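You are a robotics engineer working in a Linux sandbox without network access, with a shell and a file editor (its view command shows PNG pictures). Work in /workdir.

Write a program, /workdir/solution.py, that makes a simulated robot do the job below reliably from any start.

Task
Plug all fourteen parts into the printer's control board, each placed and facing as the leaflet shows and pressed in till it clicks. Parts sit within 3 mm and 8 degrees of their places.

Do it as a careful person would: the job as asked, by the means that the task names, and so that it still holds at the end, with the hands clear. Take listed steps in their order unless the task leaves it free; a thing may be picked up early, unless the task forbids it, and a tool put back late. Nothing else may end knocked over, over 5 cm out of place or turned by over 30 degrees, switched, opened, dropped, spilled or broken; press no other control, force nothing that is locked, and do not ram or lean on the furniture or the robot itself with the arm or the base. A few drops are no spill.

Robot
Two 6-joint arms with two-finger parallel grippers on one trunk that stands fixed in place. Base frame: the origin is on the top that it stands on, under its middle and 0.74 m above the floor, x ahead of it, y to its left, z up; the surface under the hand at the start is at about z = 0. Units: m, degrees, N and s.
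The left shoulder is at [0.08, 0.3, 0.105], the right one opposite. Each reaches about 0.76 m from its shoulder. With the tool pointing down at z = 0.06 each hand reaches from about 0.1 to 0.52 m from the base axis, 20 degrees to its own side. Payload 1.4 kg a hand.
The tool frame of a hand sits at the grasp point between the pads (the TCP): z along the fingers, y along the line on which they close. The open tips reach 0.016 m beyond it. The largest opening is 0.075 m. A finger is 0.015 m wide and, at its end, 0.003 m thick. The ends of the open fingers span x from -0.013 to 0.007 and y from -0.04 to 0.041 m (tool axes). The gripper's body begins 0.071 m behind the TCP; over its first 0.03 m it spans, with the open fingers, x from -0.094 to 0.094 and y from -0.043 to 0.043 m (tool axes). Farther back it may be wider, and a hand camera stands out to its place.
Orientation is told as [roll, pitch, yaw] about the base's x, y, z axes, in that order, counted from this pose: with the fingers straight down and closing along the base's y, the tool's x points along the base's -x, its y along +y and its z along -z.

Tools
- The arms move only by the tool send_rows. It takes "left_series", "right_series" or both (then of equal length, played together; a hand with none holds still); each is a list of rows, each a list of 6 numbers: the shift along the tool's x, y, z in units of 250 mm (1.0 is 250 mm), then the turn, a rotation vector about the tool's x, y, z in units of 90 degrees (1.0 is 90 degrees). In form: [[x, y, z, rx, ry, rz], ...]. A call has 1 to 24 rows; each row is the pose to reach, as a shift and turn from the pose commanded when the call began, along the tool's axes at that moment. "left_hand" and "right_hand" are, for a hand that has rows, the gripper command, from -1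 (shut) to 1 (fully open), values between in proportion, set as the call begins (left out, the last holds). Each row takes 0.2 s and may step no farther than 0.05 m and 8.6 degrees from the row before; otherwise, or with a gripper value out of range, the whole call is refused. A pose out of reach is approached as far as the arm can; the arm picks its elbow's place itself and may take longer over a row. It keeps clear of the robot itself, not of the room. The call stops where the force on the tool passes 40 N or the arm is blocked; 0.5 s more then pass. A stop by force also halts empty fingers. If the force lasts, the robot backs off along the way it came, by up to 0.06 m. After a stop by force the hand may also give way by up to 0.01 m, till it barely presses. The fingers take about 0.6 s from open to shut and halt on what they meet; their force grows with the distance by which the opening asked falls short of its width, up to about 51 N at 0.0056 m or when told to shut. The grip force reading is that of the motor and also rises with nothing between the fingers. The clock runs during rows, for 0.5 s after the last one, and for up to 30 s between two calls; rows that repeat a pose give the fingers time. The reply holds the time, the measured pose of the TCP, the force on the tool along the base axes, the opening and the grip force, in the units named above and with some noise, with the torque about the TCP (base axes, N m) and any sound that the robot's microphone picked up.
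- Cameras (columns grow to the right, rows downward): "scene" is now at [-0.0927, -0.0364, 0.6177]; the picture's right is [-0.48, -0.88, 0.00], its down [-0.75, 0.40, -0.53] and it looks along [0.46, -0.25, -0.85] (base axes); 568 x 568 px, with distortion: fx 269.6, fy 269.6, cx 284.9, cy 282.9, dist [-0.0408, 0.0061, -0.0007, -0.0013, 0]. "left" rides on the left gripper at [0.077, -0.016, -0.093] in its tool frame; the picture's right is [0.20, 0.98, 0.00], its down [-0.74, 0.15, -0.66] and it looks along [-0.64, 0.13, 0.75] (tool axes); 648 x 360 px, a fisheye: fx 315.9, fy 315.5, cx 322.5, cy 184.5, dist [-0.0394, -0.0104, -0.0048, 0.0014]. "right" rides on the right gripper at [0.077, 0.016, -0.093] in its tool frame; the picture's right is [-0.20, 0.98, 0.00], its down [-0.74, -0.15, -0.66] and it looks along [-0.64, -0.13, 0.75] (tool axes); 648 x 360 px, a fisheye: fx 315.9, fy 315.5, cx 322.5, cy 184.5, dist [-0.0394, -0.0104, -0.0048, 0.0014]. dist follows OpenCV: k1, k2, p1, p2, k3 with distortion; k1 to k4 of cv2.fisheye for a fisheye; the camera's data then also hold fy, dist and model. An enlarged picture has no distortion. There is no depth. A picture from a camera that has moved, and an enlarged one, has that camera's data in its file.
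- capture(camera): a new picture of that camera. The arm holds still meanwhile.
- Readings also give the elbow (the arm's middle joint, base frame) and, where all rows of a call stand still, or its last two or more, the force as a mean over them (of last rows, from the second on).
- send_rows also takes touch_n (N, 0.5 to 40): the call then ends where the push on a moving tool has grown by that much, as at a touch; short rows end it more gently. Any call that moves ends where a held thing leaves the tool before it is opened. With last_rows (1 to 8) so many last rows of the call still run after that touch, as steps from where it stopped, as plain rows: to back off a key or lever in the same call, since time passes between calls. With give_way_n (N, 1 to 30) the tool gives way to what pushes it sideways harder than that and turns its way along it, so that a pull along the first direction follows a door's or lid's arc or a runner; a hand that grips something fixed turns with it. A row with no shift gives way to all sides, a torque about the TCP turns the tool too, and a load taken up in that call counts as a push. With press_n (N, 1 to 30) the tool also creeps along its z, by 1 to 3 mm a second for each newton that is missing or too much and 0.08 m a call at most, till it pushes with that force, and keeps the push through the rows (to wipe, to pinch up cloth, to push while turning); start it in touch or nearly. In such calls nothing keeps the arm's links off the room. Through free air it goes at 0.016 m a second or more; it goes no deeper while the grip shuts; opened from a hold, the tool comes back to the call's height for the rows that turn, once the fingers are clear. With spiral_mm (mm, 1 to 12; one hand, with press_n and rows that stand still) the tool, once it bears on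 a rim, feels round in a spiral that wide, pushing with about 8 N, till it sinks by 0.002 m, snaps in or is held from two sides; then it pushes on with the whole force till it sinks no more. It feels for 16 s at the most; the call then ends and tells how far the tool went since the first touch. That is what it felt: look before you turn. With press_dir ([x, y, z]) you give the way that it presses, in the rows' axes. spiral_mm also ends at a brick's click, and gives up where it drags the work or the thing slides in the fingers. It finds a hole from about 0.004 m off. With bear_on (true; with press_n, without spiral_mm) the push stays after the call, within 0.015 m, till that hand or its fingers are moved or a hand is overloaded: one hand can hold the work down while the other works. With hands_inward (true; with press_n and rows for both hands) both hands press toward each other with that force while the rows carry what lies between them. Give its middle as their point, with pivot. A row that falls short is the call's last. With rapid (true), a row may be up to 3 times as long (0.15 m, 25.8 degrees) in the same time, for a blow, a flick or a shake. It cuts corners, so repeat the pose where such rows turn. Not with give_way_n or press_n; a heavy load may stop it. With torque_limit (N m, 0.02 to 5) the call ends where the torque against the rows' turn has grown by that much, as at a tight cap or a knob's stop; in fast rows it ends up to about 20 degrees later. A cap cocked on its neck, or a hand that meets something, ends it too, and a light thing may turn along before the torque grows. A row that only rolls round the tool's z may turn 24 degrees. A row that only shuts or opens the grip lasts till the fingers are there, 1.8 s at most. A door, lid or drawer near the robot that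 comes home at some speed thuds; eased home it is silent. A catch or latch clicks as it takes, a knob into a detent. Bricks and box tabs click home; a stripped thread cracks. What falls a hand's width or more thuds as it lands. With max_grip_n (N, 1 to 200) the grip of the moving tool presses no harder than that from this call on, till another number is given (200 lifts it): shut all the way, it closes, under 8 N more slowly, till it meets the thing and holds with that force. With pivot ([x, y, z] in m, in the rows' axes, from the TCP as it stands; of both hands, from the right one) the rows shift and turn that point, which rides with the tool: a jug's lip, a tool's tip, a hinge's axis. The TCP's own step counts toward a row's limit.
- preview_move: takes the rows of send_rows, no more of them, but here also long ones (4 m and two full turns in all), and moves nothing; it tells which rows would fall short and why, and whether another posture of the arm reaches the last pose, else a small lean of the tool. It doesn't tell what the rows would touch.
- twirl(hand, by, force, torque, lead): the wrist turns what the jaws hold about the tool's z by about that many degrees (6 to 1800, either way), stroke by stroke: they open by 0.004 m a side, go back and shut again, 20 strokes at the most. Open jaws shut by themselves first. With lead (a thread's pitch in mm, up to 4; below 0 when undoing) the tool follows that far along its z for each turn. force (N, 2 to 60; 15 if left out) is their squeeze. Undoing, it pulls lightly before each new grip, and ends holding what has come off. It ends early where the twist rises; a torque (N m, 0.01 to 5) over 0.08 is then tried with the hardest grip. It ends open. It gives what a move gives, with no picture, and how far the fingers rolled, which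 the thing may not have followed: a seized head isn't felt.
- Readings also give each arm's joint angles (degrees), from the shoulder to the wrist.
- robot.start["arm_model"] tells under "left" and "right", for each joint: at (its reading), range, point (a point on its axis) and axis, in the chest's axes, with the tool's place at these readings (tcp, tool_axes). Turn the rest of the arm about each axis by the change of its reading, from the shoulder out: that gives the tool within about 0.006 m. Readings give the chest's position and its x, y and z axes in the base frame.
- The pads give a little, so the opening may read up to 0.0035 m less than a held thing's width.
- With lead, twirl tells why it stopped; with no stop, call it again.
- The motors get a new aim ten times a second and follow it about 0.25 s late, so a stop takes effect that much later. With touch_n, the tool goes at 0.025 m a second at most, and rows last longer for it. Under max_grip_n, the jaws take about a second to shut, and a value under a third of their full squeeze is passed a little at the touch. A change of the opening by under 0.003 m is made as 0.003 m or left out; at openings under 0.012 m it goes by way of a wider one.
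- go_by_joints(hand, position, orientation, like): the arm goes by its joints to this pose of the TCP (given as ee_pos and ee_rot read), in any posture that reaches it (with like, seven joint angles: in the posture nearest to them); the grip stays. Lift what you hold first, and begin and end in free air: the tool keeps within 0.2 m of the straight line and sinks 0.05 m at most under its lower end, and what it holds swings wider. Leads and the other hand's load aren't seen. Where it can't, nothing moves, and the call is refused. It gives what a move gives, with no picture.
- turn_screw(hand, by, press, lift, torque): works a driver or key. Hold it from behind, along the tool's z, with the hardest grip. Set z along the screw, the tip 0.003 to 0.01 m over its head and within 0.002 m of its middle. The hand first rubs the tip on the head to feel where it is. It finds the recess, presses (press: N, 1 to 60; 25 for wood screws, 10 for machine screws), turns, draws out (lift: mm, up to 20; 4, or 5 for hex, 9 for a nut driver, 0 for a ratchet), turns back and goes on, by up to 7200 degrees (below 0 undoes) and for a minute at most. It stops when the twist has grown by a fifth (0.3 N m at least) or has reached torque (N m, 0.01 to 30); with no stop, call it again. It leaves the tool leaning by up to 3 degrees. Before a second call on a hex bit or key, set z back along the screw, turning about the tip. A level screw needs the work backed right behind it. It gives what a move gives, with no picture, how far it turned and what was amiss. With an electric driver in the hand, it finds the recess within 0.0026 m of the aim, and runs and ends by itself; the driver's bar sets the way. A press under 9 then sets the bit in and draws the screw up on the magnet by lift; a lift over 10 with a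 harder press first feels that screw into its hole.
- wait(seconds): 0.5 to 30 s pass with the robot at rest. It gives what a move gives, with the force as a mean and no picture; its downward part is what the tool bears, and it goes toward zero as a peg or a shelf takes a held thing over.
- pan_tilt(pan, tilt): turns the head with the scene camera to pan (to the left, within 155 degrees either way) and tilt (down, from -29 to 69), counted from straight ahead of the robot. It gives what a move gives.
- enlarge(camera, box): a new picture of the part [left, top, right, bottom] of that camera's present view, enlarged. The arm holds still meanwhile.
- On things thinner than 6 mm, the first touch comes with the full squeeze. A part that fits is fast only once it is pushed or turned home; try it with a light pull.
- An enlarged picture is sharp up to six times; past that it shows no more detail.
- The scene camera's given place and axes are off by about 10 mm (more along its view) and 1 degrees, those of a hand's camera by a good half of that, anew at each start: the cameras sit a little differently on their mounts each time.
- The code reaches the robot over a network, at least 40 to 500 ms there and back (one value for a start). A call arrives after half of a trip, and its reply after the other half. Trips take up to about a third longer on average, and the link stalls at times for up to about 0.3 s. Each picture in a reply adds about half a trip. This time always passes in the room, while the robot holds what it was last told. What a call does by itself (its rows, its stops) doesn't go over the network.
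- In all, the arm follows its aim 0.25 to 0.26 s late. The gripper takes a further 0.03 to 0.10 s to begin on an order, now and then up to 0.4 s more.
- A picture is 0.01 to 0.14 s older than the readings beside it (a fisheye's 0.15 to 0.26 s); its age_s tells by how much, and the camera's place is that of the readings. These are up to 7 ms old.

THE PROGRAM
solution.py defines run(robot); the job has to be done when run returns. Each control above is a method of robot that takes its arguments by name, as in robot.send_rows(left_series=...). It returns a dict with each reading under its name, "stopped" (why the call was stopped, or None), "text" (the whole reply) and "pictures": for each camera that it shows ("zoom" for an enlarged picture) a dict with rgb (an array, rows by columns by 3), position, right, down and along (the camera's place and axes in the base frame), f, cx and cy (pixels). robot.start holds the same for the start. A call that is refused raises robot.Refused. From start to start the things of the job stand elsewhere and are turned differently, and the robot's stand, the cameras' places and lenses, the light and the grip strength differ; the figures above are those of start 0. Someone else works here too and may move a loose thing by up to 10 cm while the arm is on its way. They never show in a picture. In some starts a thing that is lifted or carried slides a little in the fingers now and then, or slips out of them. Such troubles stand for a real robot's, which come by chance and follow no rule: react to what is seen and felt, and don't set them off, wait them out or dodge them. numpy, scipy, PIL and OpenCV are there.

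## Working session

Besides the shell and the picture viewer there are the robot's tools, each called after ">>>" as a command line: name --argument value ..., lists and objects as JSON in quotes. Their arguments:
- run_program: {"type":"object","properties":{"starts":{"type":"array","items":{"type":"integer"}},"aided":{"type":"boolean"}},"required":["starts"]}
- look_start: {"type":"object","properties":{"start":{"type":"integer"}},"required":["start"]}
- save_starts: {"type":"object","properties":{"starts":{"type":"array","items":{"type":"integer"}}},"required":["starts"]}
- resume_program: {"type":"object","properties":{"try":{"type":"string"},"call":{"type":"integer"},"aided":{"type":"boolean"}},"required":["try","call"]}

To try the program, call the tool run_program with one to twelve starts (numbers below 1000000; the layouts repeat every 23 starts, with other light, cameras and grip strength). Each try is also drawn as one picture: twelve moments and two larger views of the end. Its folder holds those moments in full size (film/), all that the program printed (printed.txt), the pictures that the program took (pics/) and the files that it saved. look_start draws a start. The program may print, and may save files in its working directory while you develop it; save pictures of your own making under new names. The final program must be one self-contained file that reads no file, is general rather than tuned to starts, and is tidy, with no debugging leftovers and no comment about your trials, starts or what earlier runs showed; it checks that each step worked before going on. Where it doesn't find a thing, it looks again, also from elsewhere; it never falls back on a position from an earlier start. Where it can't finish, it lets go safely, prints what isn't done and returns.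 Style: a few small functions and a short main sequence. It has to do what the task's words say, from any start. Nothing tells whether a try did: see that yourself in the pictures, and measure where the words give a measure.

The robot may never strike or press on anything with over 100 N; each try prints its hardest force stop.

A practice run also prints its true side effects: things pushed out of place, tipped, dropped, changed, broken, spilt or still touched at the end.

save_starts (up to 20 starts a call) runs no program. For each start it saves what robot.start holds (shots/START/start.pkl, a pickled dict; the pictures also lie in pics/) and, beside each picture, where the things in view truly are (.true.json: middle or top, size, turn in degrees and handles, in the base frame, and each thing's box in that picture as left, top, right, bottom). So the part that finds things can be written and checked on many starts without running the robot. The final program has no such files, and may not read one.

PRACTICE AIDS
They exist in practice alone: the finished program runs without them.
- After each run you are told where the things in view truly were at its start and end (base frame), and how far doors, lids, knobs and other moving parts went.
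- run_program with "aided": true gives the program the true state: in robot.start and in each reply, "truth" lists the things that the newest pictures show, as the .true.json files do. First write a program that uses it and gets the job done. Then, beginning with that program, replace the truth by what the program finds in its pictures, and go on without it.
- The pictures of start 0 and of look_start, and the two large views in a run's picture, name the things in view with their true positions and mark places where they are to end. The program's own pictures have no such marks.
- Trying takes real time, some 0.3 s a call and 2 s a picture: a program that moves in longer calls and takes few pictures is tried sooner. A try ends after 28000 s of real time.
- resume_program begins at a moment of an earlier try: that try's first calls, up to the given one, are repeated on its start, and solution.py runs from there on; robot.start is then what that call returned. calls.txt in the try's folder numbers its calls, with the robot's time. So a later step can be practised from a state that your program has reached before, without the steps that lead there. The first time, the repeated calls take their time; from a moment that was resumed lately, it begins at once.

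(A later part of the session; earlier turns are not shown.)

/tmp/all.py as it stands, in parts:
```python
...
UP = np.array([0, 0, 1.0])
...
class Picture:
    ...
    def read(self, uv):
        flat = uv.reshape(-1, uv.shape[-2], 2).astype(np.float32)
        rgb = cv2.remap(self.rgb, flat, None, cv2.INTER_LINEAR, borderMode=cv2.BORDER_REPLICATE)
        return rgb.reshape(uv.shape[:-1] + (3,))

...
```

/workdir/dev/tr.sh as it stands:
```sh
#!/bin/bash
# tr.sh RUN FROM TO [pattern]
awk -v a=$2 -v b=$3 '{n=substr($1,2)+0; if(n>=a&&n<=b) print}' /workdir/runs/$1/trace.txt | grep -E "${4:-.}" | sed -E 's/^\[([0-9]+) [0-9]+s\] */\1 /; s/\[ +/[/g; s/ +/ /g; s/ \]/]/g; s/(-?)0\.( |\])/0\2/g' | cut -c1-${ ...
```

```bash
cd /workdir; W=190 dev/tr.sh 037_start61 0 700 'HITCH|plan|look|gather|=====|case |in hand|text|press|shove' | head -120
```

```text
50 case [0.9 -0.2 -0.1] head [-5.9 3.5 7.2 0.4 0.3 0] matches [0.52, 0.52, 0.52]
50 gather 89s heat[164,-76] term[-146,120] step[148,-152] term[-119,192] step[102,291] step[-50,288] yell[38,147] step[108,61] red[116,212] wire[5,-163] blue[35,336] step[152,120]
57 ===== stepper driver 1
65 HITCH the part isn't there
65 look stepper driver odds -1081 per -3.4 at [89.1 62.9 13.6] moved [-18.5 1.8 -1.8] up [0.61, -0.79, 0.02] turned 132 rested [0 0 0]
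72 case [0.9 -0.3 -0.1] head [0.1 0 -0.1 0 0 0] matches [0.53, 0.51, 0.51]
72 gather 12s heat[162,-74] term[-145,119] step[148,-153] term[-119,192] step[-50,288] blue[142,-149] step[102,290] yell[37,147] red[117,212] wire[5,-164] step[113,-10] step[152,120]
82 look stepper driver odds 800 per 1.7 at [113.3 -9.9 15.5] moved [0.4 -0.4 -0.3] up [1.0, 0.0, -0.0] turned 4 rested [0.3 -0.6 -1.5] lead 883 in 2
91 plan 3s right LAY y lean 0 0 pad [-2. 0 9.] width 20.4 open 34.4 to [-54.6 -214. 15.4] q [-9. 21. 12. 55. -1. -12.]
114 look stepper driver odds 973 per 2.1 at [-64.2 -218.8 15.5] moved [0.8 1.2 0] up [1.0, -0.0, -0.0] turned 1 rested [0.1 -0.9 -1.6] lead 827 in 2
120 plan 1s right UP y lean 40 45 pad [0.4 0 8.4] width 20.4 open 34.4 to [-65.2 -219.9 8.6] q [-90 30 16. 64. 32. 57.]
144 look stepper driver odds 887 per 2.0 at [-66.6 -220.8 20] moved [-2.3 -0.4 -0.5] up [-0.0, -0.0, 1.0] turned 5 rested [-0.2 -0.7 -1.1] lead 1323 in 2
147 plan 1s right PLUG x lean 0 0 pad [0 -3. 17.] width 14.8 open 28.8 to [43. 75.7 23.5] q [-71. 14. 18. 56. -2. 51.]
158 HITCH the part has slid in the fingers
158 in hand [0 0 0 0 0 0] odds -526 per -1.6
172 case [0.9 -0.2 -0.1] head [0 0 0 0 0 0] matches [0.53, 0.51, 0.51]
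172 gather 11s heat[164,-76] term[-145,119] step[148,-153] term[-119,192] step[-50,288] step[101,290] blue[143,-149] yell[37,147] red[116,212] wire[5,-164] step[152,120] step[39,338]
182 look stepper driver odds 811 per 1.7 at [-49.6 286.8 15.5] moved [0.2 -1.4 0.1] up [1.0, 0.0, 0.0] turned 2 rested [-0.7 -0.7 2.] lead 326 in 2
191 plan 2s right LAY y lean 0 0 pad [-2. 0 9.] width 20.4 open 34.4 to [-39. 269.6 15.4] q [60 14. 21. 53. 0 -4.]
214 look stepper driver odds 947 per 2.1 at [-43.4 279.6 15.4] moved [1.6 -0.4 0] up [1.0, 0.0, -0.0] turned 2 rested [0.1 0.4 -1.1] lead 685 in 2
220 plan 1s right UP y lean 35 45 pad [0.1 0 8.4] width 20.4 open 34.4 to [-65.3 -279.6 9.2] q [76. 35. 6. 75. -23. -36.]
245 look stepper driver odds 872 per 1.9 at [-63.2 -279.9 20] moved [1.1 1.5 -1.] up [0.0, -0.0, 1.0] turned 10 rested [1.2 -1.2 -2.3] lead 1334 in 2
248 plan 1s right PLUG x lean 0 0 pad [0 -3. 17.] width 14.8 open 28.8 to [43. 75.7 23.5] q [-75. 22. 8. 59. -2. 77.]
260 in hand [-3.3 0 -2.7 0.7 1.5 0] odds 622 per 1.9
260 board [-0.9 0.5 0.1 -0.1 -0.1 0.1] 0.50 0.50 case [0.1 0.2 0]
270 text: ['heard: snap']
271 press held z [1.5 0.9 0.5 -0.6 0.5] xy [-0.4 -0.2] [-0.4 -0.8] F 15 open 13.8 clicks 1 None
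277 ===== stepper driver 2
287 look stepper driver odds 920 per 1.9 at [150.6 120.3 15.5] moved [-1.4 0.5 0.4] up [1.0, 0.0, 0.0] turned 2 rested [0.5 0.4 -1.4] lead 820 in 2
296 plan 2s right LAY y lean 5 5 pad [-1.5 0 6.1] width 20.4 open 34.4 to [-39. 269.6 15.4] q [12. 24. 7. 52. 0 -8.]
319 look stepper driver odds 926 per 2.1 at [-43.8 277.8 15.5] moved [1.2 -2.2 0] up [1.0, 0.0, 0.0] turned 1 rested [0.2 0.4 -1.] lead 692 in 2
325 plan 1s right UP y lean 40 45 pad [0.4 0 8.4] width 20.4 open 34.4 to [-65.2 -219.9 8.6] q [78. 38. 4. 78. -26. -34.]
338 HITCH the part doesn't come down
354 case [0.9 -0.3 -0.1] head [0 0 0 0 0 0] matches [0.53, 0.51, 0.51]
354 gather 20s heat[164,-76] term[-145,119] step[148,-153] term[-120,192] step[-41,278] step[101,290] blue[143,-151] yell[38,147] red[117,212] wire[5,-164] firm[-46,-164]
364 HITCH the part isn't there
364 look stepper driver odds -97 per -0.2 at [37.3 342.5 10] moved [-1.4 4.7 -8.] up [0.4, 0.6, -0.7] turned 69 rested [0 0 0]
372 case [0.9 -0.3 -0.1] head [0.1 0 -0.1 0 0 0] matches [0.53, 0.51, 0.51]
372 gather 19s heat[164,-76] step[148,-153] term[-145,119] term[-119,192] step[-41,279] step[101,290] blue[143,-151] yell[37,147] red[117,212] wire[5,-164] firm[-45,-166]
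382 HITCH the part isn't there
382 look stepper driver odds -53 per -0.2 at [39.4 341. 7.2] moved [0.7 3.2 -10.8] up [-0.66, 0.67, 0.33] turned 89 rested [0 0 0]
391 look stepper driver odds 993 per 2.1 at [98.6 290.7 21.6] moved [-3.6 0.1 3.6] up [0.94, 0.21, 0.26] turned 4 rested [0 0 0] lead 1037 in 2
397 plan 1s right UP y lean 36 35 pad [-1.3 0 10.5] width 20.4 open 34.4 to [-24.7 220 8.6] q [36. 6. 36. 10 4. 16.]
421 look stepper driver odds 849 per 2.1 at [-24.3 220.3 20] moved [1.5 0.1 -0.5] up [-0.0, -0.0, 1.0] turned 5 rested [-0.3 0.2 -0.9] lead 1257 in 2
424 plan 1s right PLUG x lean 0 0 pad [0 -3. 17.] width 14.8 open 28.8 to [43. 45.6 23.5] q [50 5. 29. 54. 0 -24.]
435 in hand [-1.2 0 -0.7 0.1 1.2 0.3] odds 607 per 1.9
435 board [-0.5 0.1 0.2 -0.1 0 0] 0.50 0.50 case [0.4 -0.2 -0.1]
442 text: ['heard: snap']
443 press held z [1.3 0.6 0.1 -1.1 0.2] xy [-0.3 0.7] [-0.2 0.8] F 14 open 12.6 clicks 1 None
449 ===== stepper driver 3
458 look stepper driver odds 1005 per 2.2 at [149.6 -149.4 15.5] moved [1.5 2.9 -0.2] up [1.0, 0.0, 0.0] turned 2 rested [0.4 0.8 -1.4] lead 1025 in 2
467 plan 2s right LAY y lean 0 0 pad [-2. 0 12.] width 20.4 open 41.3 to [-56.5 -228.5 15.4] q [-27. 39. -16. 65. -2. -25.]
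479 HITCH the part doesn't come down
493 case [0.9 -0.2 -0.1] head [-0.1 0 0.1 0 0 0] matches [0.53, 0.5, 0.5]
493 gather 11s heat[164,-76] term[-145,119] step[148,-153] term[-119,192] step[-41,279] blue[144,-152] yell[37,147] red[116,212] wire[5,-164] step[39,338]
503 HITCH the part isn't there
503 look stepper driver odds -188 per -0.7 at [41.4 334.9 15.7] moved [2.9 -3.2 -1.] up [-0.59, 0.75, 0.3] turned 73 rested [0 0 0]
511 case [0.9 -0.3 -0.1] head [0.1 0 -0.1 0 0 0] matches [0.53, 0.5, 0.5]
511 gather 9s heat[164,-76] term[-145,119] step[148,-153] term[-119,192] step[-41,279] blue[144,-152] yell[37,147] red[117,212] wire[5,-164]
521 HITCH the part isn't there
521 look stepper driver odds -193 per -0.6 at [42.2 336.7 14.5] moved [3.7 -1.4 -2.3] up [-0.7, 0.72, 0.04] turned 68 rested [0 0 0]
529 look stepper driver odds 848 per 1.9 at [-43.3 278.1 15.5] moved [0.5 0.3 0] up [1.0, 0.0, 0.0] turned 3 rested [-0.5 0.1 -1.] lead 699 in 2
535 plan 1s right UP y lean 35 45 pad [0.1 0 8.4] width 20.4 open 34.4 to [-65.5 -219.8 9.2] q [76. 35. 5. 76. -22. -34.]
559 look stepper driver odds 877 per 2.0 at [-60.7 -222.7 20] moved [2.9 -1.9 -1.] up [-0.0, -0.0, 1.0] turned 10 rested [-0.2 -0.8 -1.3] lead 1271 in 2
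562 plan 1s right PLUG x lean 0 0 pad [0 -3. 17.] width 14.8 open 28.8 to [43. 15.7 23.5] q [-70 15. 17. 56. -2. 51.]
573 in hand [-1.1 0 -2. 0.1 1.4 -0.2] odds 598 per 1.8
573 board [-0.9 -0.1 0.1 -0.2 0 0] 0.45 0.45 case [0 -0.4 -0.1]
583 text: ['heard: snap']
584 press held z [1.5 0.8 0 -1.3 0.4] xy [0 -0.1] [0.3 1.] F 15 open 13.8 clicks 1 None
590 ===== stepper driver 4
599 look stepper driver odds 964 per 2.2 at [146.8 -153.2 15.5] moved [-2.8 -3.8 0] up [1.0, -0.0, 0.0] turned 2 rested [-0.1 -0.4 -1.3] lead 770 in 2
600 plan NONE
601 HITCH the fingers can't get at the part
608 case [0.9 -0.2 -0.1] head [0 0 0 0 0 0] matches [0.53, 0.5, 0.5]
608 gather 11s heat[164,-76] step[148,-153] term[-145,119] term[-119,192] blue[144,-153] yell[38,147] red[117,212] wire[5,-164] step[33,340]
617 HITCH the part isn't there
617 look stepper driver odds 163 per 0.4 at [43.6 339.5 9.3] moved [10.1 -0.5 -6.7] up [-0.24, 0.84, -0.48] turned 84 rested [0 0 0]
625 case [0.9 -0.2 -0.1] head [0 0 0.1 0 0 0] matches [0.54, 0.49, 0.49]
625 gather 10s heat[164,-76] term[-145,119] step[148,-153] term[-119,192] blue[143,-152] yell[37,147] red[117,212] wire[5,-164] step[34,340] firm[-46,-163]
634 HITCH the part isn't there
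634 look stepper driver odds 192 per 0.5 at [42.4 339. 10.4] moved [8.9 -1. -5.6] up [-0.21, 0.88, -0.42] turned 86 rested [0 0 0]
644 look stepper driver odds 823 per 1.8 at [147.2 -154. 15.5] moved [0.4 -0.8 0] up [1.0, -0.0, 0.0] turned 0 rested [0 0 0] lead 771 in 2
645 plan NONE
646 HITCH the fingers can't get at the part
653 case [0.9 -0.2 -0.1] head [0 0 0 0 0 0] matches [0.53, 0.5, 0.5]
653 gather 9s heat[164,-76] term[-145,119] step[148,-153] term[-120,192] blue[146,-152] yell[38,147] red[116,212] wire[5,-164] step[34,340]
662 HITCH the part isn't there
662 look stepper driver odds 132 per 0.3 at [44.5 339. 7.8] moved [10.9 -1. -8.1] up [-0.78, -0.4, -0.47] turned 144 rested [0 0 0]
670 case [0.9 -0.3 -0.1] head [0 0 0 0 0 0] matches [0.53, 0.49, 0.49]
670 gather 9s heat[164,-77] term[-145,119] step[148,-153] term[-119,192] blue[145,-152] yell[37,147] red[117,212] wire[5,-164] step[35,340]
680 HITCH the part isn't there
680 look stepper driver odds -41 per -0.1 at [40.8 339.7 8.6] moved [7.2 -0.4 -7.4] up [-0.62, 0.71, 0.34] turned 116 rested [0 0 0]
690 look stepper driver odds 974 per 2.1 at [149. -152. 15.5] moved [1.8 2. 0] up [1.0, -0.0, -0.0] turned 0 rested [0.3 0 -2.6] lead 1037 in 2
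691 plan NONE
692 HITCH the fingers can't get at the part
699 case [0.9 -0.3 -0.1] head [0 0 0 0 0 0] matches [0.53, 0.49, 0.49]
699 gather 11s heat[164,-76] term[-145,119] step[148,-153] term[-119,192] blue[144,-153] yell[38,147] red[117,212] wire[5,-164]
```

```bash
cd /workdir; cat runs/037_start61/printed.txt | tail -50 | cut -c1-250; ls runs/037_start61/*.state; ls runs/037_start61 | grep -v '^v0' | head -20
```

```text
3 of 14 parts clicked home.
Not plugged in: stepper driver, stepper driver, heater relay, red fuse, blue fuse, yellow fuse, board fan, terminal block, terminal block, wireless card, firmware stick
step6+(65:part isn't there;158:part has slid in f) step4+(338:part doesn't come ;364:part isn't there;382:part isn't there) step3+(479:part doesn't come ;503:part isn't there;521:part isn't there) step6 FAILED(601:fingers can't get ;617:part isn't th
runs/037_start61/s277.state
runs/037_start61/s449.state
runs/037_start61/s57.state
runs/037_start61/s590.state
runs/037_start61/s781.state
calls.txt
film
film.png
log.pkl
pics
printed.txt
s277.state
s449.state
s57.state
s590.state
s781.state
solution.py
trace.txt
```

```bash
cd /workdir; W=200 dev/tr.sh 037_start61 144 172; echo; W=220 dev/tr.sh 037_start32 196 232; echo; W=220 dev/tr.sh 037_start41 505 530; echo; W=220 dev/tr.sh 037_start42 400 425
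```

```text
144 look stepper driver odds 887 per 2.0 at [-66.6 -220.8 20] moved [-2.3 -0.4 -0.5] up [-0.0, -0.0, 1.0] turned 5 rested [-0.2 -0.7 -1.1] lead 1323 in 2
145 fingers 38 -> 38.1 miss [-1.2 0.5 0.9] shift [-2.1 -0.3 0.2] F [-0.5, -0.1, -1.0]
147 plan 1s right PLUG x lean 0 0 pad [0 -3. 17.] width 14.8 open 28.8 to [43. 75.7 23.5] q [-71. 14. 18. 56. -2. 51.]
153 fingers 0 -> 13.8 miss [0.3 0 0.3] shift [0 0 0] F [-0.2, 2.1, -0.1]
158 HITCH the part has slid in the fingers
158 in hand [0 0 0 0 0 0] odds -526 per -1.6
164 fingers 29 -> 28.5 miss [0 1.4 3.] shift [0.6 -2.2 0] F [0.7, -2.8, 1.5]
172 case [0.9 -0.2 -0.1] head [0 0 0 0 0 0] matches [0.53, 0.51, 0.51]
172 gather 11s heat[164,-76] term[-145,119] step[148,-153] term[-119,192] step[-50,288] step[101,290] blue[143,-149] yell[37,147] red[116,212] wire[5,-164] step[152,120] step[39,338]

200 look stepper driver odds 964 per 2.2 at [-65.7 -218.1 20] moved [-1.4 1.5 -0.5] up [0.0, -0.0, 1.0] turned 5 rested [0.1 0 -0.2] lead 1311 in 2
201 fingers 38 -> 37.4 miss [0 -0.3 -4.] shift [1.3 -0.9 0.5] F [-0.9, -2.8, -1.0]
203 plan 1s right PLUG x lean 0 0 pad [0 -3. 17.] width 14.8 open 28.8 to [42.9 46.2 23.5] q [-63. 17. 15. 58. -2. -4.]
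210 text: ['stopped in row 1 (right hand): the force on the tool passed its limit at 72 N (the readings are from after the stop); the commanded pose is now the measured one']
210 HITCH stopped in row 1 (right hand): the force on the tool passed its limit at 72 N (the readings are from after the stop); the commanded pose is now the measured one
217 case [0.8 -0.1 -0.1] head [0 -0.1 -0.1 0 0 0] matches [0.5, 0.55, 0.55]
217 gather 9s heat[127,-97] term[-74,163] step[-83,294] step[-36,310] blue[3,296] step[-24,181] term[-119,206] yell[171,56] red[112,-2] wire[5,-163]
226 look stepper driver odds 811 per 2.0 at [-62.1 -225.2 20] moved [3.6 -7.2 0] up [-0.0, -0.0, 1.0] turned 1 rested [0.8 -0.5 -1.3] lead 1217 in 2
227 fingers 38 -> 38.2 miss [0.5 -0.4 0.1] shift [0 -0.5 0.2] F [0.1, 0.5, -0.4]
229 plan 1s right PLUG y lean 0 0 pad [-3. 1.1 21.] width 13.7 open 27.7 to [42.9 45.8 23.5] q [-71. 11. 21. 58. -2. 77.]

507 look stepper driver odds 695 per 1.6 at [-147.1 -219.8 12.] moved [-3.5 0.9 -1.] up [0.0, 0.0, 1.0] turned 13 rested [0.5 -0.2 -1.4] lead 1410 in 2
508 fingers 38 -> 37.9 miss [0.5 0.2 1.9] shift [1.1 1.6 0.5] F [-0.4, 0.0, -1.2]
510 plan 1s right PLUG x lean 0 0 pad [0 -3. 17.] width 14.8 open 28.8 to [42.7 -43.8 23.5] q [-82. 13. 23. 57. 1. 29.]
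516 text: ['stopped in row 1 (right hand): the force on the tool passed its limit at 40 N (the readings are from after the stop); the commanded pose is now the measured one']
516 HITCH stopped in row 1 (right hand): the force on the tool passed its limit at 40 N (the readings are from after the stop); the commanded pose is now the measured one
523 case [0.8 -0.2 -0.1] head [0 -0.1 0 0 0 0] matches [0.53, 0.48, 0.48]
523 gather 8s heat[156,106] term[-92,155] term[-35,161] yell[161,134] blue[125,238] red[36,189] wire[5,-163] step[-153,-213]

403 look stepper driver odds 664 per 1.7 at [-144. -219.6 12.] moved [0.3 0.8 -0.5] up [-0.0, 0.0, 1.0] turned 6 rested [0.9 -0.2 -2.2] lead 1358 in 2
404 fingers 38 -> 37.8 miss [-0.3 -0.9 4.4] shift [1. 0.3 0.7] F [-0.2, -1.6, -1.1]
406 plan 0s right PLUG x lean 0 0 pad [0 -3. 17.] width 14.8 open 28.8 to [42.7 -14. 23.5] q [-80 14. 22. 59. 0 39.]
412 text: ['stopped in row 1 (right hand): the force on the tool passed its limit at 40 N (the readings are from after the stop); the commanded pose is now the measured one']
412 HITCH stopped in row 1 (right hand): the force on the tool passed its limit at 40 N (the readings are from after the stop); the commanded pose is now the measured one
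419 case [0.7 -0.2 -0.1] head [0 0 0.1 0 0 0] matches [0.56, 0.48, 0.48]
419 gather 21s heat[135,-196] term[-94,279] term[-110,211] step[39,343] blue[34,285] yell[165,169] firm[-49,-163] red[153,101] wire[6,-164]
```

```bash
cd /workdir; sed -n '203,213p' runs/037_start32/calls.txt | cut -c1-420; tail -12 runs/037_start32/printed.txt | cut -c1-200; cat src/b_vision.py | sed -n '1,257p' | grep -n "def rate" -A22 | head -70
```

```text
203 363.3 s preview_move
204 363.3 s preview_move
205 368.7 s send_rows
206 374.0 s send_rows
207 374.8 s send_rows
208 377.1 s send_rows
209 379.1 s send_rows
210 380.0 s send_rows
211 380.1 s preview_move
212 385.5 s send_rows
213 388.6 s send_rows
14 of 14 parts clicked home.
step3+ step3+(210:stopped in row 1 () step3+ step2+ step3+ heat3+ red3+ blue3+ yell4+(955:part has slid in f) boar1+ term3+ term1+ wire1+ firm1+ | sim 2410 real 2467 s
138:def rate(pictures, kind, T):
139-    """The evidence for the part at this pose and the area that shows of it, in mm2 a picture."""
140-    total, cell = np.zeros(2), kind.radius / 32
141-    for picture in pictures:
142-        _, points, odds, cover = evidence(picture, kind, place(T, kind.centre), 66, cell)
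143-        eye = picture.camera[:3, 3]
144-        colour, far, _ = kind.cast(place(inv(T), eye), unit(points - eye) @ T[:3, :3])
145-        shows = (colour[:, None] == kind.colours) & (far < cover + 0.5)[:, None]
146-        total += (odds * shows).sum(), shows.sum()
147-    return total * cell ** 2 / len(pictures)
148-
149-
150-CELLS = 24
151-
152-
153-@cache
154-def templates(kind):
155-    """The part's colours as seen from all round."""
156-    k = np.arange(300) + 0.5
157-    spiral = zip(k * np.pi * (3 - 5 ** 0.5), np.arccos(1 - k / 150))
158-    views = np.array([facing(turn(a * UP) @ (np.sin(b), 0, np.cos(b))) for a, b in spiral])
159-    side = (np.arange(2 * CELLS) - CELLS + 0.5) * kind.radius / CELLS
160-    rays = unit(grid([200], side, side)[:, ::-1])
--
202:def rate_flips(picture, kind, T):
203-    """The evidence for the part at about this pose, and turned in the ways that leave its outline much the same."""
204-    T = fit([picture], kind, T, (1.2, 0.6, 0.4))[0]
205-    odds = []
206-    for flipped in T @ kind.flips:
207-        edges = outline(picture, kind, flipped)
208-        match = edge_terms(picture, kind, flipped, edges, 0.6)[2]
209-        odds.append(rate([picture], kind, flipped)[0] + 2 * (match - 0.2) * len(edges[0]))
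210-    return np.array(odds)
211-
212-
213-def slide(picture, shape, steps, starts=(np.eye(4),)):
214-    """Slide and turn the mat, the case or both on the table till its colours go best with the picture."""
215-    low, high = shape.centre - shape.size / 2 - 25, shape.centre + shape.size / 2 + 25
216-    points = grid(*[np.arange(a, b, shape.radius / 26) for a, b in zip(low[:2], high)], [MAT])
217-    points[(abs(points[:, :2]) < (76, 108)).all(1), 2] = PCB
218-    colour = shape.cast(3000 * UP, unit(points - 3000 * UP))[0]
219-    mat, board = np.where(colour == CODE["mat"], 1, -1) * (shape is not CASE), np.where(colour == CODE["pcb"], 2, -1)
220-    like = cv2.GaussianBlur(likeness(picture.rgb)[..., [CODE["mat"], CODE["pcb"]]], (0, 0), 2)
221-
222-    def score(T):
223-        uv = picture.project(place(T, points))
224-        ok = picture.holds(uv)
```

```bash
cd /workdir; sed -n '/^def block/,/^STEPS/p' src/a_geometry.py | sed -n '1,200p' | grep -v '^$' | cut -c1-130 | sed -n '60,190p'; grep -n "FINGER" -A4 src/a_geometry.py | head -30; ls runs/037_start61/pics | head -40 | tr '\n' ' '
```

```text
315:FINGER = np.array([(15.7, 5.3, -5.6, 0, 2.8), (4.1, 5.3, -15.9, 0, 5), (-11.5, 5.8, -29, 0.8, 7.7),
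316-                   (-35.3, 6.4, -50.1, 2.3, 17.5), (-55.6, 9.3, -71.7, 3.8, 24)])
317-
318-
319-@cache
--
322:              for z, near, far, inner, outer in FINGER] for side in (-1, 1)]
323-    return Shape([("black", np.vstack(ring[k:k + 2])) for ring in rings for k in range(4)], 1.5)
000_left.json 000_left.png 000_right.json 000_right.png 000_scene.json 000_scene.png 001_scene.json 001_scene.png 005_right.json 005_right.png 010_right.json 010_right.png 015_right.json 015_right.png 020_right.json 020_right.png 025_right.json 025_right.png 029_right.json 029_right.png 032_right.json 032_right.png 037_right.json 037_right.png 044_right.json 044_right.png 048_right.json 048_right.png 052_right.json 052_right.png 061_scene.json 061_scene.png 062_zoom.json 062_zoom.png 063_zoom.json 063_zoom.png 064_zoom.json 064_zoom.png 078_zoom.json 078_zoom.png 
```

```bash
cd /workdir; sed -n '175,323p' src/a_geometry.py
```

```text
        self.radius = norm(self.size) / 2

    def cast(self, eye, rays):
        """The colour, distance and normal of what each ray meets first."""
        middle = self.bounds.mean(1) - eye
        ball = (np.diff(self.bounds, axis=1)[:, 0] ** 2).sum(1) / 4
        r, k = np.nonzero((middle ** 2).sum(1) - (rays @ middle.T) ** 2 < ball)
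        slope = np.einsum("ijk,ik->ij", self.planes[k, :, :3], rays[r].astype(np.float32)) + 1e-12
        t = -(self.planes[..., :3] @ eye.astype(np.float32) + self.planes[..., 3])[k] / slope
        entry = np.where(slope < 0, t, -np.inf)
        near = entry.max(1)
        hit = np.nonzero((near > 0) & (near <= np.where(slope > 0, t, np.inf).min(1)))[0]
        hit = hit[np.argsort(-near[hit])]
        solid, far, normal = np.full(len(rays), -1), np.full(len(rays), np.inf), np.zeros((len(rays), 3))
        solid[r[hit]], far[r[hit]] = k[hit], near[hit]
        normal[r[hit]] = self.planes[k[hit], entry[hit].argmax(1), :3]
        return self.colour[solid], far, normal


def block(colour, x, y, z0, z1, sx, sy, bevel=0):
    half = np.array([sx, sy, z1 - z0]) / 2
    insets = bevel * (1 - np.eye(3)) if bevel else [0]
    return colour, np.vstack([SIGNS * (half - inset) for inset in insets]) + (x, y, (z0 + z1) / 2)


def rounded(colour, x, y, z0, z1, sx, sy, r, bevel=0):
    rings = {(z0, r - bevel), (z0 + bevel, r), (z1 - bevel, r), (z1, r - bevel)}
    return colour, np.array([(x + a * (sx / 2 - r + s * np.cos(t)), y + b * (sy / 2 - r + s * np.sin(t)), z)
                             for a, b in CORNERS for t in np.radians([0, 30, 60, 90]) for z, s in sorted(rings)])


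def disc(colour, x, y, z0, z1, r, n=12):
    return colour, np.array([(x + r * np.cos(t), y + r * np.sin(t), z)
                             for t in np.arange(n) * 2 * np.pi / n for z in (z0, z1)])


def wall(colour, x, y, z0, z1, axis, inner, length):
    """A socket's wall with its lead-in; inner is the signed place of its inner face."""
    profile = [(0, z0), (2.4, z0), (2.4, z1), (1.2, z1), (0, z1 - 2)]
    v = np.array([(inner + np.sign(inner) * a, b, z) for a, z in profile for b in (-length / 2, length / 2)])
    return colour, v[:, [axis, 1 - axis, 2]] + (x, y, 0)


def socket(colour, x, y, z0, z1, sx, sy, front=None):
    a, b = sx / 2 + 0.5, sy / 2 + 0.5
    return [wall(front or colour, x, y, z0, z1, 0, -a, 2 * b + 4.8), wall(colour, x, y, z0, z1, 0, a, 2 * b + 4.8),
            wall(colour, x, y, z0, z1, 1, -b, 2 * a), wall(colour, x, y, z0, z1, 1, b, 2 * a),
            block("grey", x, y, z0, z0 + 0.3, 2 * a, 2 * b)]


class Kind(Shape):
    """A kind of part: its own colour, its symmetry, how deep it plugs in, its shape and what the fingers feel."""

    def __init__(self, name, mark, folds, depth, solids, body=None):
        super().__init__(solids)
        self.body = np.array(body or self.bounds)
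        self.name, self.mark, self.depth = name, CODE[mark], depth
        self.turns = np.array([pose(spin(2, 360 * k / folds)) for k in range(folds)])
        flips = np.eye(4)[:, 1:] * 180 if folds == 1 else np.outer((0, 90, 180, 270), (1, 0, 0))
        self.flips = np.array([nudge(np.r_[0, 0, 0, flip * DEGREE], self.bounds[0].mean(0)) for flip in flips])
        self.colours = np.unique(self.colour[:-1])


def fuse(colour):
    return Kind(colour + " fuse", colour, 2, 7, [
        block(colour, 0, 0, 6.4, 17, 18.6, 4.9, 0.6), block(colour, 0, 0, 16.4, 18.9, 19.2, 5.5, 0.6),
        *[block("steel", x, 0, 0, 6.4, 5.3, 0.7) for x in (-4.7, 4.7)]], [[(-9.5, -2.7, 0), (9.5, 2.7, 18.9)]])


DRIVER = Kind("stepper driver", "blue", 1, 6, [
    block("purple", 0, 0, 8.5, 10.1, 14.8, 20.3), block("yellow", 0, -8.65, 8.5, 12.5, 14.8, 3.1, 0.3),
    block("blue", 0, 1.1, 10.1, 13.1, 13.8, 13.7),
    *[block("blue", 3.1 * k, 1.1, 12.8, 24, 1.1, 13.7) for k in range(-2, 3)],
    *[block("black", x, 0, 6, 8.5, 2.2, 20.3) for x in (-6.35, 6.35)],
    *[block("gold", x, 2.54 * (k - 3.5), 0, 6, 0.7, 0.7) for x in (-6.35, 6.35) for k in range(8)]])
RELAY = Kind("heater relay", "orange", 2, 7, [
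    block("orange", 0, 0, 5.8, 30.2, 16, 23.2, 1), block("black", 0, 0, 4.8, 7, 16, 23, 0.3),
    *[block("gold", 4.9 * a, 7 * b, 0, 4.8, 0.6, 4.9) for a, b in CORNERS]])
FUSES = [fuse(colour) for colour in ("red", "blue", "yellow")]
FAN = Kind("board fan", "black", 4, 5.5, [
    rounded("black", 0, 0, 0, 10, 40, 40, 3), disc("white", 0, 0, 5, 10.2, 6.5, 16)])
TERMINAL = Kind("terminal block", "green", 1, 7, [
    block("green", 0, 0, 0, 18, 22, 14, 1),
    *[disc("steel", 5.15 * (k - 1.5), 0, 17, 18.6, 2, 8) for k in range(4)],
    *[block("black", 5.15 * (k - 1.5), -7, 9, 14.6, 3.8, 0.3) for k in range(4)]])
CARD = Kind("wireless card", "teal", 1, 7, [
    block("black", 0, 0, 0, 8, 24, 5.8, 0.4), block("teal", 0, 0, 8, 34, 24, 1.6),
    block("steel", 0, -1.7, 10.5, 24.5, 16, 2.2, 0.5)], [[(-12, -3, 0), (12, 3, 34)]])
STICK = Kind("firmware stick", "pink", 2, 10, [
    rounded("pink", 0, 0, 12, 42, 18, 9, 2.5, 1.5), block("steel", 0, 0, 0, 12, 12, 4.5)])

MAT, PCB = 8, 23.5
# The leaflet's steps in their order: the part, and its place on the board.
STEPS = [(kind, pose(spin(2, -90), (x, y, PCB + z))) for kind, x, y, z in [
    *[(DRIVER, 42, 76 - 30 * k, 0) for k in range(5)], (RELAY, 42, -81, 0),
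    *[(kind, -3, 78 - 36 * k, 0) for k, kind in enumerate(FUSES)], (FAN, -3, -56, 9.4),
    (TERMINAL, -47, 72, 0), (TERMINAL, -47, 26, 0), (CARD, -47, -22, 0), (STICK, -47, -72, 0)]]
KINDS = {kind for kind, _ in STEPS}
# The floors of the holders that keep the thin parts upright.
SLOTS = [(15, 170 + 50 * k, 9.9) for k in range(3)]
STOCK = [(kind, pose(spin(2, -90), at)) for kind, at in
         [(CARD, (10, -170, 9.9)), (STICK, (-45, -170, 9.9)), (FAN, (10, -255, 15))]]
HOLDERS = {CARD: [(10, -170, 9.9)], STICK: [*SLOTS, (-45, -170, 9.9)], **{kind: SLOTS for kind in FUSES}}


def mat_solids():
    """The mat with its foam strip and its holders."""
    solids = [rounded("mat", 40, 0, 6.5, MAT, 279.6, 659.6, 11), block("black", 75.3, 219, MAT, 13, 40, 180)]
    for x, y, top, sx, sy in [*[(x, y, 17, 5.6, 19.4) for x, y, _ in SLOTS],
                              (10, -170, 16.5, 6.2, 24.2), (-45, -170, 19.3, 4.7, 12.2)]:
        solids += socket("white", x, y, 9.6, top, sx, sy) + [block("white", x, y, MAT, 9.6, sx + 15.8, sy + 15.8)]
    return solids + [block("white", 10 + x, -255, MAT, 15, 5, 30) for x in (-12, 12)]


def case_solids():
    """The case with the empty board."""
    solids = [block("pcb", 0, 0, PCB - 1.6, PCB, 136, 200), block("grey", 0, 0, MAT, 11, 147, 211),
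              block("grey", -3, -56, PCB, PCB + 1.7, 19.3, 19.3)]
    for s in (-1, 1):
        solids += [block("grey", 74.5 * s, 0, MAT, PCB + 3, 3.2, 204),
                   block("grey", 0, 106.5 * s, MAT, PCB + 3, 140, 3.2)]
    plugs = {DRIVER: ("black", 20.3, 15), RELAY: ("black", 23, 16), TERMINAL: ("green", 14, 22),
             CARD: ("black", 5.8, 24), STICK: ("steel", 4.5, 12),
             **{kind: (COLOURS[kind.mark], 5.4, 19) for kind in FUSES}}
    for kind, seat in STEPS:
        if kind is not FAN:
            colour, sx, sy = plugs[kind]
            solids += socket(colour, *seat[:2, 3], PCB, PCB + kind.depth, sx, sy, "yellow" if kind is DRIVER else None)
    for a, b in CORNERS:
        solids += [block("white", -3 + 17.9 * a, -56 + 17.9 * b, PCB, PCB + 9.4, 9.8, 9.8),
                   wall("white", -3, -56 + 17.4 * b, PCB + 9.4, PCB + 14.9, 0, 20.5 * a, 10.9),
                   wall("white", -3 + 17.4 * a, -56, PCB + 9.4, PCB + 14.9, 1, 20.5 * b, 10.9)]
    return solids + [disc("steel", 63, 61 - 30 * k, PCB, PCB + 5.4, 3.1) for k in range(5)]


GROUND, CASE, BENCH = Shape(mat_solids(), 3), Shape(case_solids(), 3), Shape(mat_solids() + case_solids(), 3)
STAND = Shape([disc("black", 0, 0, 0, 20, 55), disc("black", 0, 0, 0, 700, 30),
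               *[block("black", 60, y, -1, 0.4, 76, 204) for y in (-300, 300)],
               *[disc("black", 62, y, 0, 150, 36) for y in (-300, 300)]], 30)
# A finger's sections: z, near x, far x, the set-back of its inner face, its thickness.
FINGER = np.array([(15.7, 5.3, -5.6, 0, 2.8), (4.1, 5.3, -15.9, 0, 5), (-11.5, 5.8, -29, 0.8, 7.7),
                   (-35.3, 6.4, -50.1, 2.3, 17.5), (-55.6, 9.3, -71.7, 3.8, 24)])


@cache
def fingers(opening):
    rings = [[[(x, side * (opening / 2 + y), z) for x in (near, far) for y in (inner, outer)]
              for z, near, far, inner, outer in FINGER] for side in (-1, 1)]
    return Shape([("black", np.vstack(ring[k:k + 2])) for ring in rings for k in range(4)], 1.5)
```

```bash
cd /workdir; cat dev/v1.py; cd dev; python3 v1.py 037_start61 140 160 3 420
```

```text
import sys,glob,cv2,numpy as np
# v1.py RUN FROM TO [cols] [size]
run,a,b=sys.argv[1],int(sys.argv[2]),int(sys.argv[3]);cols=int(sys.argv[4]) if len(sys.argv)>4 else 5;s=int(sys.argv[5]) if len(sys.argv)>5 else 300
fs=[f for f in sorted(glob.glob(f'/workdir/runs/{run}/v*.jpg')) if a<=int(f.split('/v')[-1][:4])<=b and (len(sys.argv)<7 or sys.argv[6] in f)]
def sq(im):
    k=s/max(im.shape[:2]);im=cv2.resize(im,None,fx=k,fy=k,interpolation=cv2.INTER_AREA);o=np.zeros((s,s,3),np.uint8);o[:im.shape[0],:im.shape[1]]=im[:s,:s];return o
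ims=[sq(cv2.imread(f)) for f in fs][:30];ims+=[0*ims[0]]*(-len(ims)%cols)
cv2.imwrite('/tmp/a.png',np.vstack([np.hstack(ims[k:k+cols]) for k in range(0,len(ims),cols)]));print(len(fs))
2
```

View /tmp/a.png

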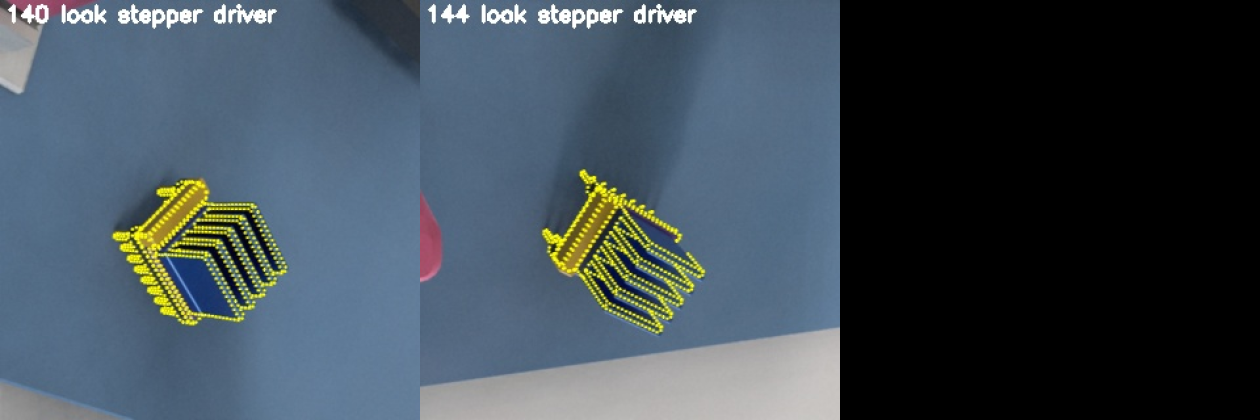

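```bash
cd /workdir; sed -n '150,168p' runs/037_start61/calls.txt | tr '\n' ';'; ls runs/037_start61/pics | grep png | sed -n '22,40p' | tr '\n' ' '
```

```text
150 295.1 s send_rows;151 297.5 s send_rows;152 299.5 s send_rows;153 300.4 s send_rows;154 302.8 s send_rows;155 302.9 s preview_move;156 308.2 s send_rows;157 310.8 s send_rows;158 310.9 s enlarge;159 313.1 s preview_move;160 318.5 s send_rows;161 323.3 s send_rows;162 325.6 s send_rows;163 327.6 s send_rows;164 328.6 s send_rows;165 330.9 s send_rows;166 331.0 s preview_move;167 336.4 s send_rows;168 338.6 s send_rows;088_scene.png 089_zoom.png 090_zoom.png 091_zoom.png 097_zoom.png 103_zoom.png 135_zoom.png 139_zoom.png 168_zoom.png 172_zoom.png 188_zoom.png 200_scene.png 201_zoom.png 202_zoom.png 203_zoom.png 209_zoom.png 214_zoom.png 243_zoom.png 248_zoom.png 
```

View /workdir/runs/037_start61/pics/188_zoom.png

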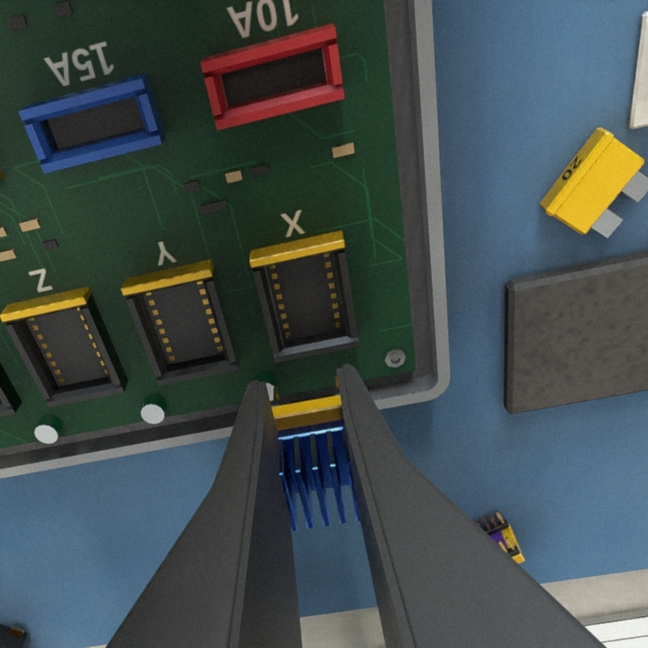

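```bash
cd /workdir/dev; python3 v1.py 037_start61 250 600 3 420 hand; cd ..; python3 - <<'E'
import glob,re,numpy as np
rows=[]
for f in sorted(glob.glob('runs/03[27]_*/trace.txt')):
    L=open(f).read().split('\n')
    plan=None
    for l in L:
        if ' plan ' in l and 'NONE' not in l: plan=l
        if 'look ' in l and 'odds' in l: kind=l.split('look ')[1].split(' odds')[0]
        if 'in hand' in l and plan:
            v=[float(x) for x in re.search(r'\[([^\[\]]*)\] odds',l)[1].split()]
            ax=re.search(r'(PLUG|UP|LAY) (\w)',plan)
            rows.append((kind,ax[1],ax[2],v,f[5:16],l[:6]))
            plan=None
from collections import defaultdict
d=defaultdict(list)
for k,a,b,v,f,c in rows: d[k,a,b].append(v)
np.set_printoptions(precision=1,suppress=True,linewidth=200)
for k,v in d.items():
    v=np.array(v);print(k,len(v),'mean',v.mean(0),'sd',v.std(0),'zeros',(abs(v).sum(1)==0).sum())
E
```

```text
3
('stepper driver', 'PLUG', 'x') 93 mean [-0.3  0.1 -0.6 -0.1  0.8 -0. ] sd [1.2 0.6 0.8 0.6 0.7 0.7] zeros 5
('heater relay', 'PLUG', 'x') 16 mean [-0.2  0.2 -0.4  0.1  0.1  0.2] sd [0.5 0.7 0.8 0.3 0.6 0.4] zeros 0
('red fuse', 'UP', 'x') 18 mean [ 0.2  0.1  0.3 -0.1  0.8  0. ] sd [1.  0.6 0.8 0.4 0.7 0.4] zeros 0
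('red fuse', 'PLUG', 'y') 16 mean [-0.4  0.1 -0.3 -0.1  0.2  0.1] sd [0.9 0.4 0.7 0.1 0.5 0.3] zeros 0
('blue fuse', 'UP', 'x') 18 mean [-0.2  0.2 -0.1 -0.1  0.7  0. ] sd [1.1 0.8 1.  0.2 1.2 0.3] zeros 0
('blue fuse', 'PLUG', 'y') 19 mean [-0.4  0.1 -0.3  0.   0.2  0.1] sd [1.3 0.4 0.9 0.2 0.7 0.3] zeros 2
('yellow fuse', 'UP', 'x') 19 mean [ 0.   0.2  0.   0.   0.4 -0.1] sd [1.5 0.6 1.1 0.2 2.4 0.3] zeros 0
('yellow fuse', 'PLUG', 'y') 18 mean [-0.1 -0.  -0.2 -0.1  0.9 -0. ] sd [0.9 0.4 0.8 0.2 2.7 0.3] zeros 1
('board fan', 'PLUG', 'x') 14 mean [-0.1  0.3 -0.3  0.   0.   0. ] sd [0.5 0.6 0.4 0.3 0.2 0.3] zeros 0
('terminal block', 'PLUG', 'y') 9 mean [ 0.4  0.1 -0.6  0.2  0.2 -0.1] sd [0.4 0.7 0.9 0.4 0.5 0.4] zeros 0
('wireless card', 'PLUG', 'y') 18 mean [-0.4  0.2 -0.2 -0.3  0.   0.3] sd [0.6 0.7 0.4 0.2 0.5 0.5] zeros 0
('firmware stick', 'PLUG', 'x') 17 mean [ 0.3  0.1  0.1 -0.3  0.4 -0.1] sd [0.7 0.5 0.7 0.4 2.3 0.3] zeros 0
('terminal block', 'PLUG', 'x') 31 mean [-0.4  0.1 -0.8 -0.1  1.6 -0.3] sd [1.2 0.6 0.9 0.4 0.8 0.4] zeros 0
('blue fuse', 'PLUG', 'x') 2 mean [-0.2  0.9  0.6 -0.5  0.5 -0.2] sd [0.1 0.3 0.  0.6 1.8 0. ] zeros 0
('heater relay', 'PLUG', 'y') 2 mean [-1.5  0.4  0.1  0.1 -0.1 -0.1] sd [0.3 0.8 0.5 0.2 0.1 0. ] zeros 0
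('stepper driver', 'PLUG', 'y') 8 mean [ 0.6  0.4  0.3 -0.  -0.3  0.2] sd [1.3 1.  1.  0.7 0.9 0.3] zeros 0
('board fan', 'PLUG', 'y') 4 mean [ 0.2 -0.  -0.1 -0.2 -0.2 -0.1] sd [0.8 0.1 0.8 0.2 0.  0.2] zeros 0
('firmware stick', 'PLUG', 'y') 1 mean [-1.4 -0.2 -0.4  0.   0.2 -0.3] sd [0. 0. 0. 0. 0. 0.] zeros 0
('yellow fuse', 'PLUG', 'x') 2 mean [-0.1  0.2  0.1 -0.1  1.3  0.1] sd [0.1 0.2 0.1 0.1 1.3 0.1] zeros 1
('red fuse', 'PLUG', 'x') 3 mean [ 0.8 -0.   0.5  0.   0.1  0.2] sd [0.7 0.3 0.2 0.2 2.2 0.2] zeros 0
```

View /tmp/a.png

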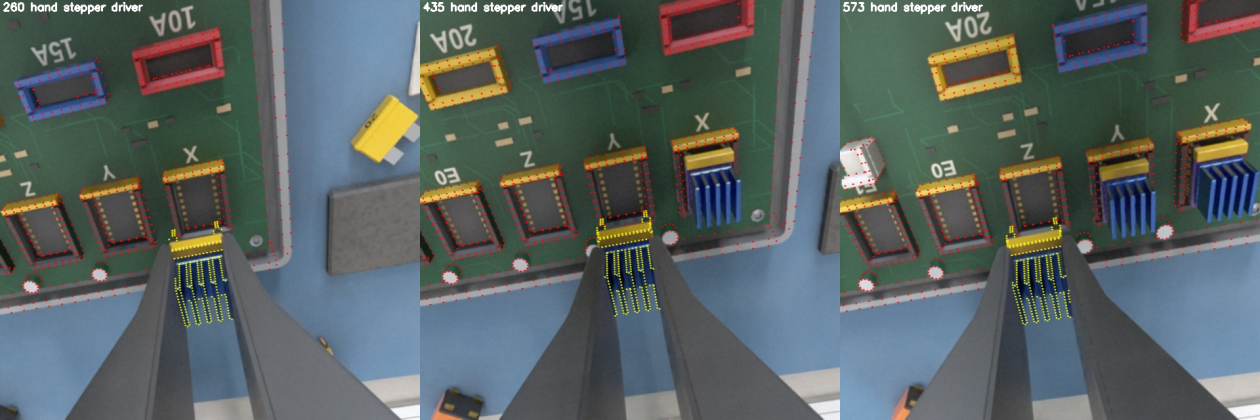

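```bash
cd /workdir; grep -H "text: .*stopped" runs/0[23]*/trace.txt | sed -E 's/runs\///; s/\/trace.txt//; s/\(the readings.*//; s/ +text: \[.//' | cut -c1-150; python3 - <<'E'
import glob,re,numpy as np
from collections import Counter
c=Counter()
for f in sorted(glob.glob('runs/03[27]_*/trace.txt')):
    plan=None
    for l in open(f):
        if ' plan ' in l and 'NONE' not in l: plan=l
        if 'look ' in l and 'odds' in l: kind=l.split('look ')[1].split(' odds')[0]
        if 'fingers 0 ->' in l and plan and kind=='stepper driver' and 'PLUG x' in plan:
            c[round(float(re.search(r'-> ([\d.]+)',l)[1])*2)/2]+=1;plan=None
print(sorted(c.items()))
E
```

```text
021_start1:[70 207s]stopped in row 9 (right hand): the held thing left the tool; the commanded pose is now the measured one']
021_start1:[765 2197s]the right forearm leant on something, up to 33 N', 'stopped in row 19 (right hand): the arm was blocked; the commanded pose is n
021_start1:[862 2458s]stopped in row 17 (right hand): the force on the tool passed its limit at 45 N 
021_start11:[366 1159s]the right forearm leant on something, up to 13 N', 'stopped in row 20 (right hand): the arm was blocked (forearm on something o
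023_start3:[130 356s]stopped in row 6 (right hand): the arm was blocked (arm near the robot's body); the commanded pose is now the measured one"]
025_start15:[97 262s]stopped in row 1 (right hand): the force on the tool passed its limit at 40 N 
025_start16:[402 770s]stopped in row 4 (right hand): the held thing left the tool; the commanded pose is now the measured one']
025_start8:[874 2137s]stopped in row 4 (left hand): the force on the tool passed its limit at 42 N 
032_start17:[555 1314s]stopped in row 3 (right hand): the force on the tool passed its limit at 49 N 
037_start32:[210 380s]stopped in row 1 (right hand): the force on the tool passed its limit at 72 N 
037_start41:[516 1097s]stopped in row 1 (right hand): the force on the tool passed its limit at 40 N 
037_start42:[412 781s]stopped in row 1 (right hand): the force on the tool passed its limit at 40 N 
037_start42:[1279 2440s]stopped in row 7 (right hand): the held thing left the tool; the commanded pose is now the measured one']
037_start52:[564 1261s]stopped in row 5 (right hand): the held thing left the tool; the commanded pose is now the measured one']
[(12.5, 35), (13.0, 21), (13.5, 9), (14.0, 29)]
```

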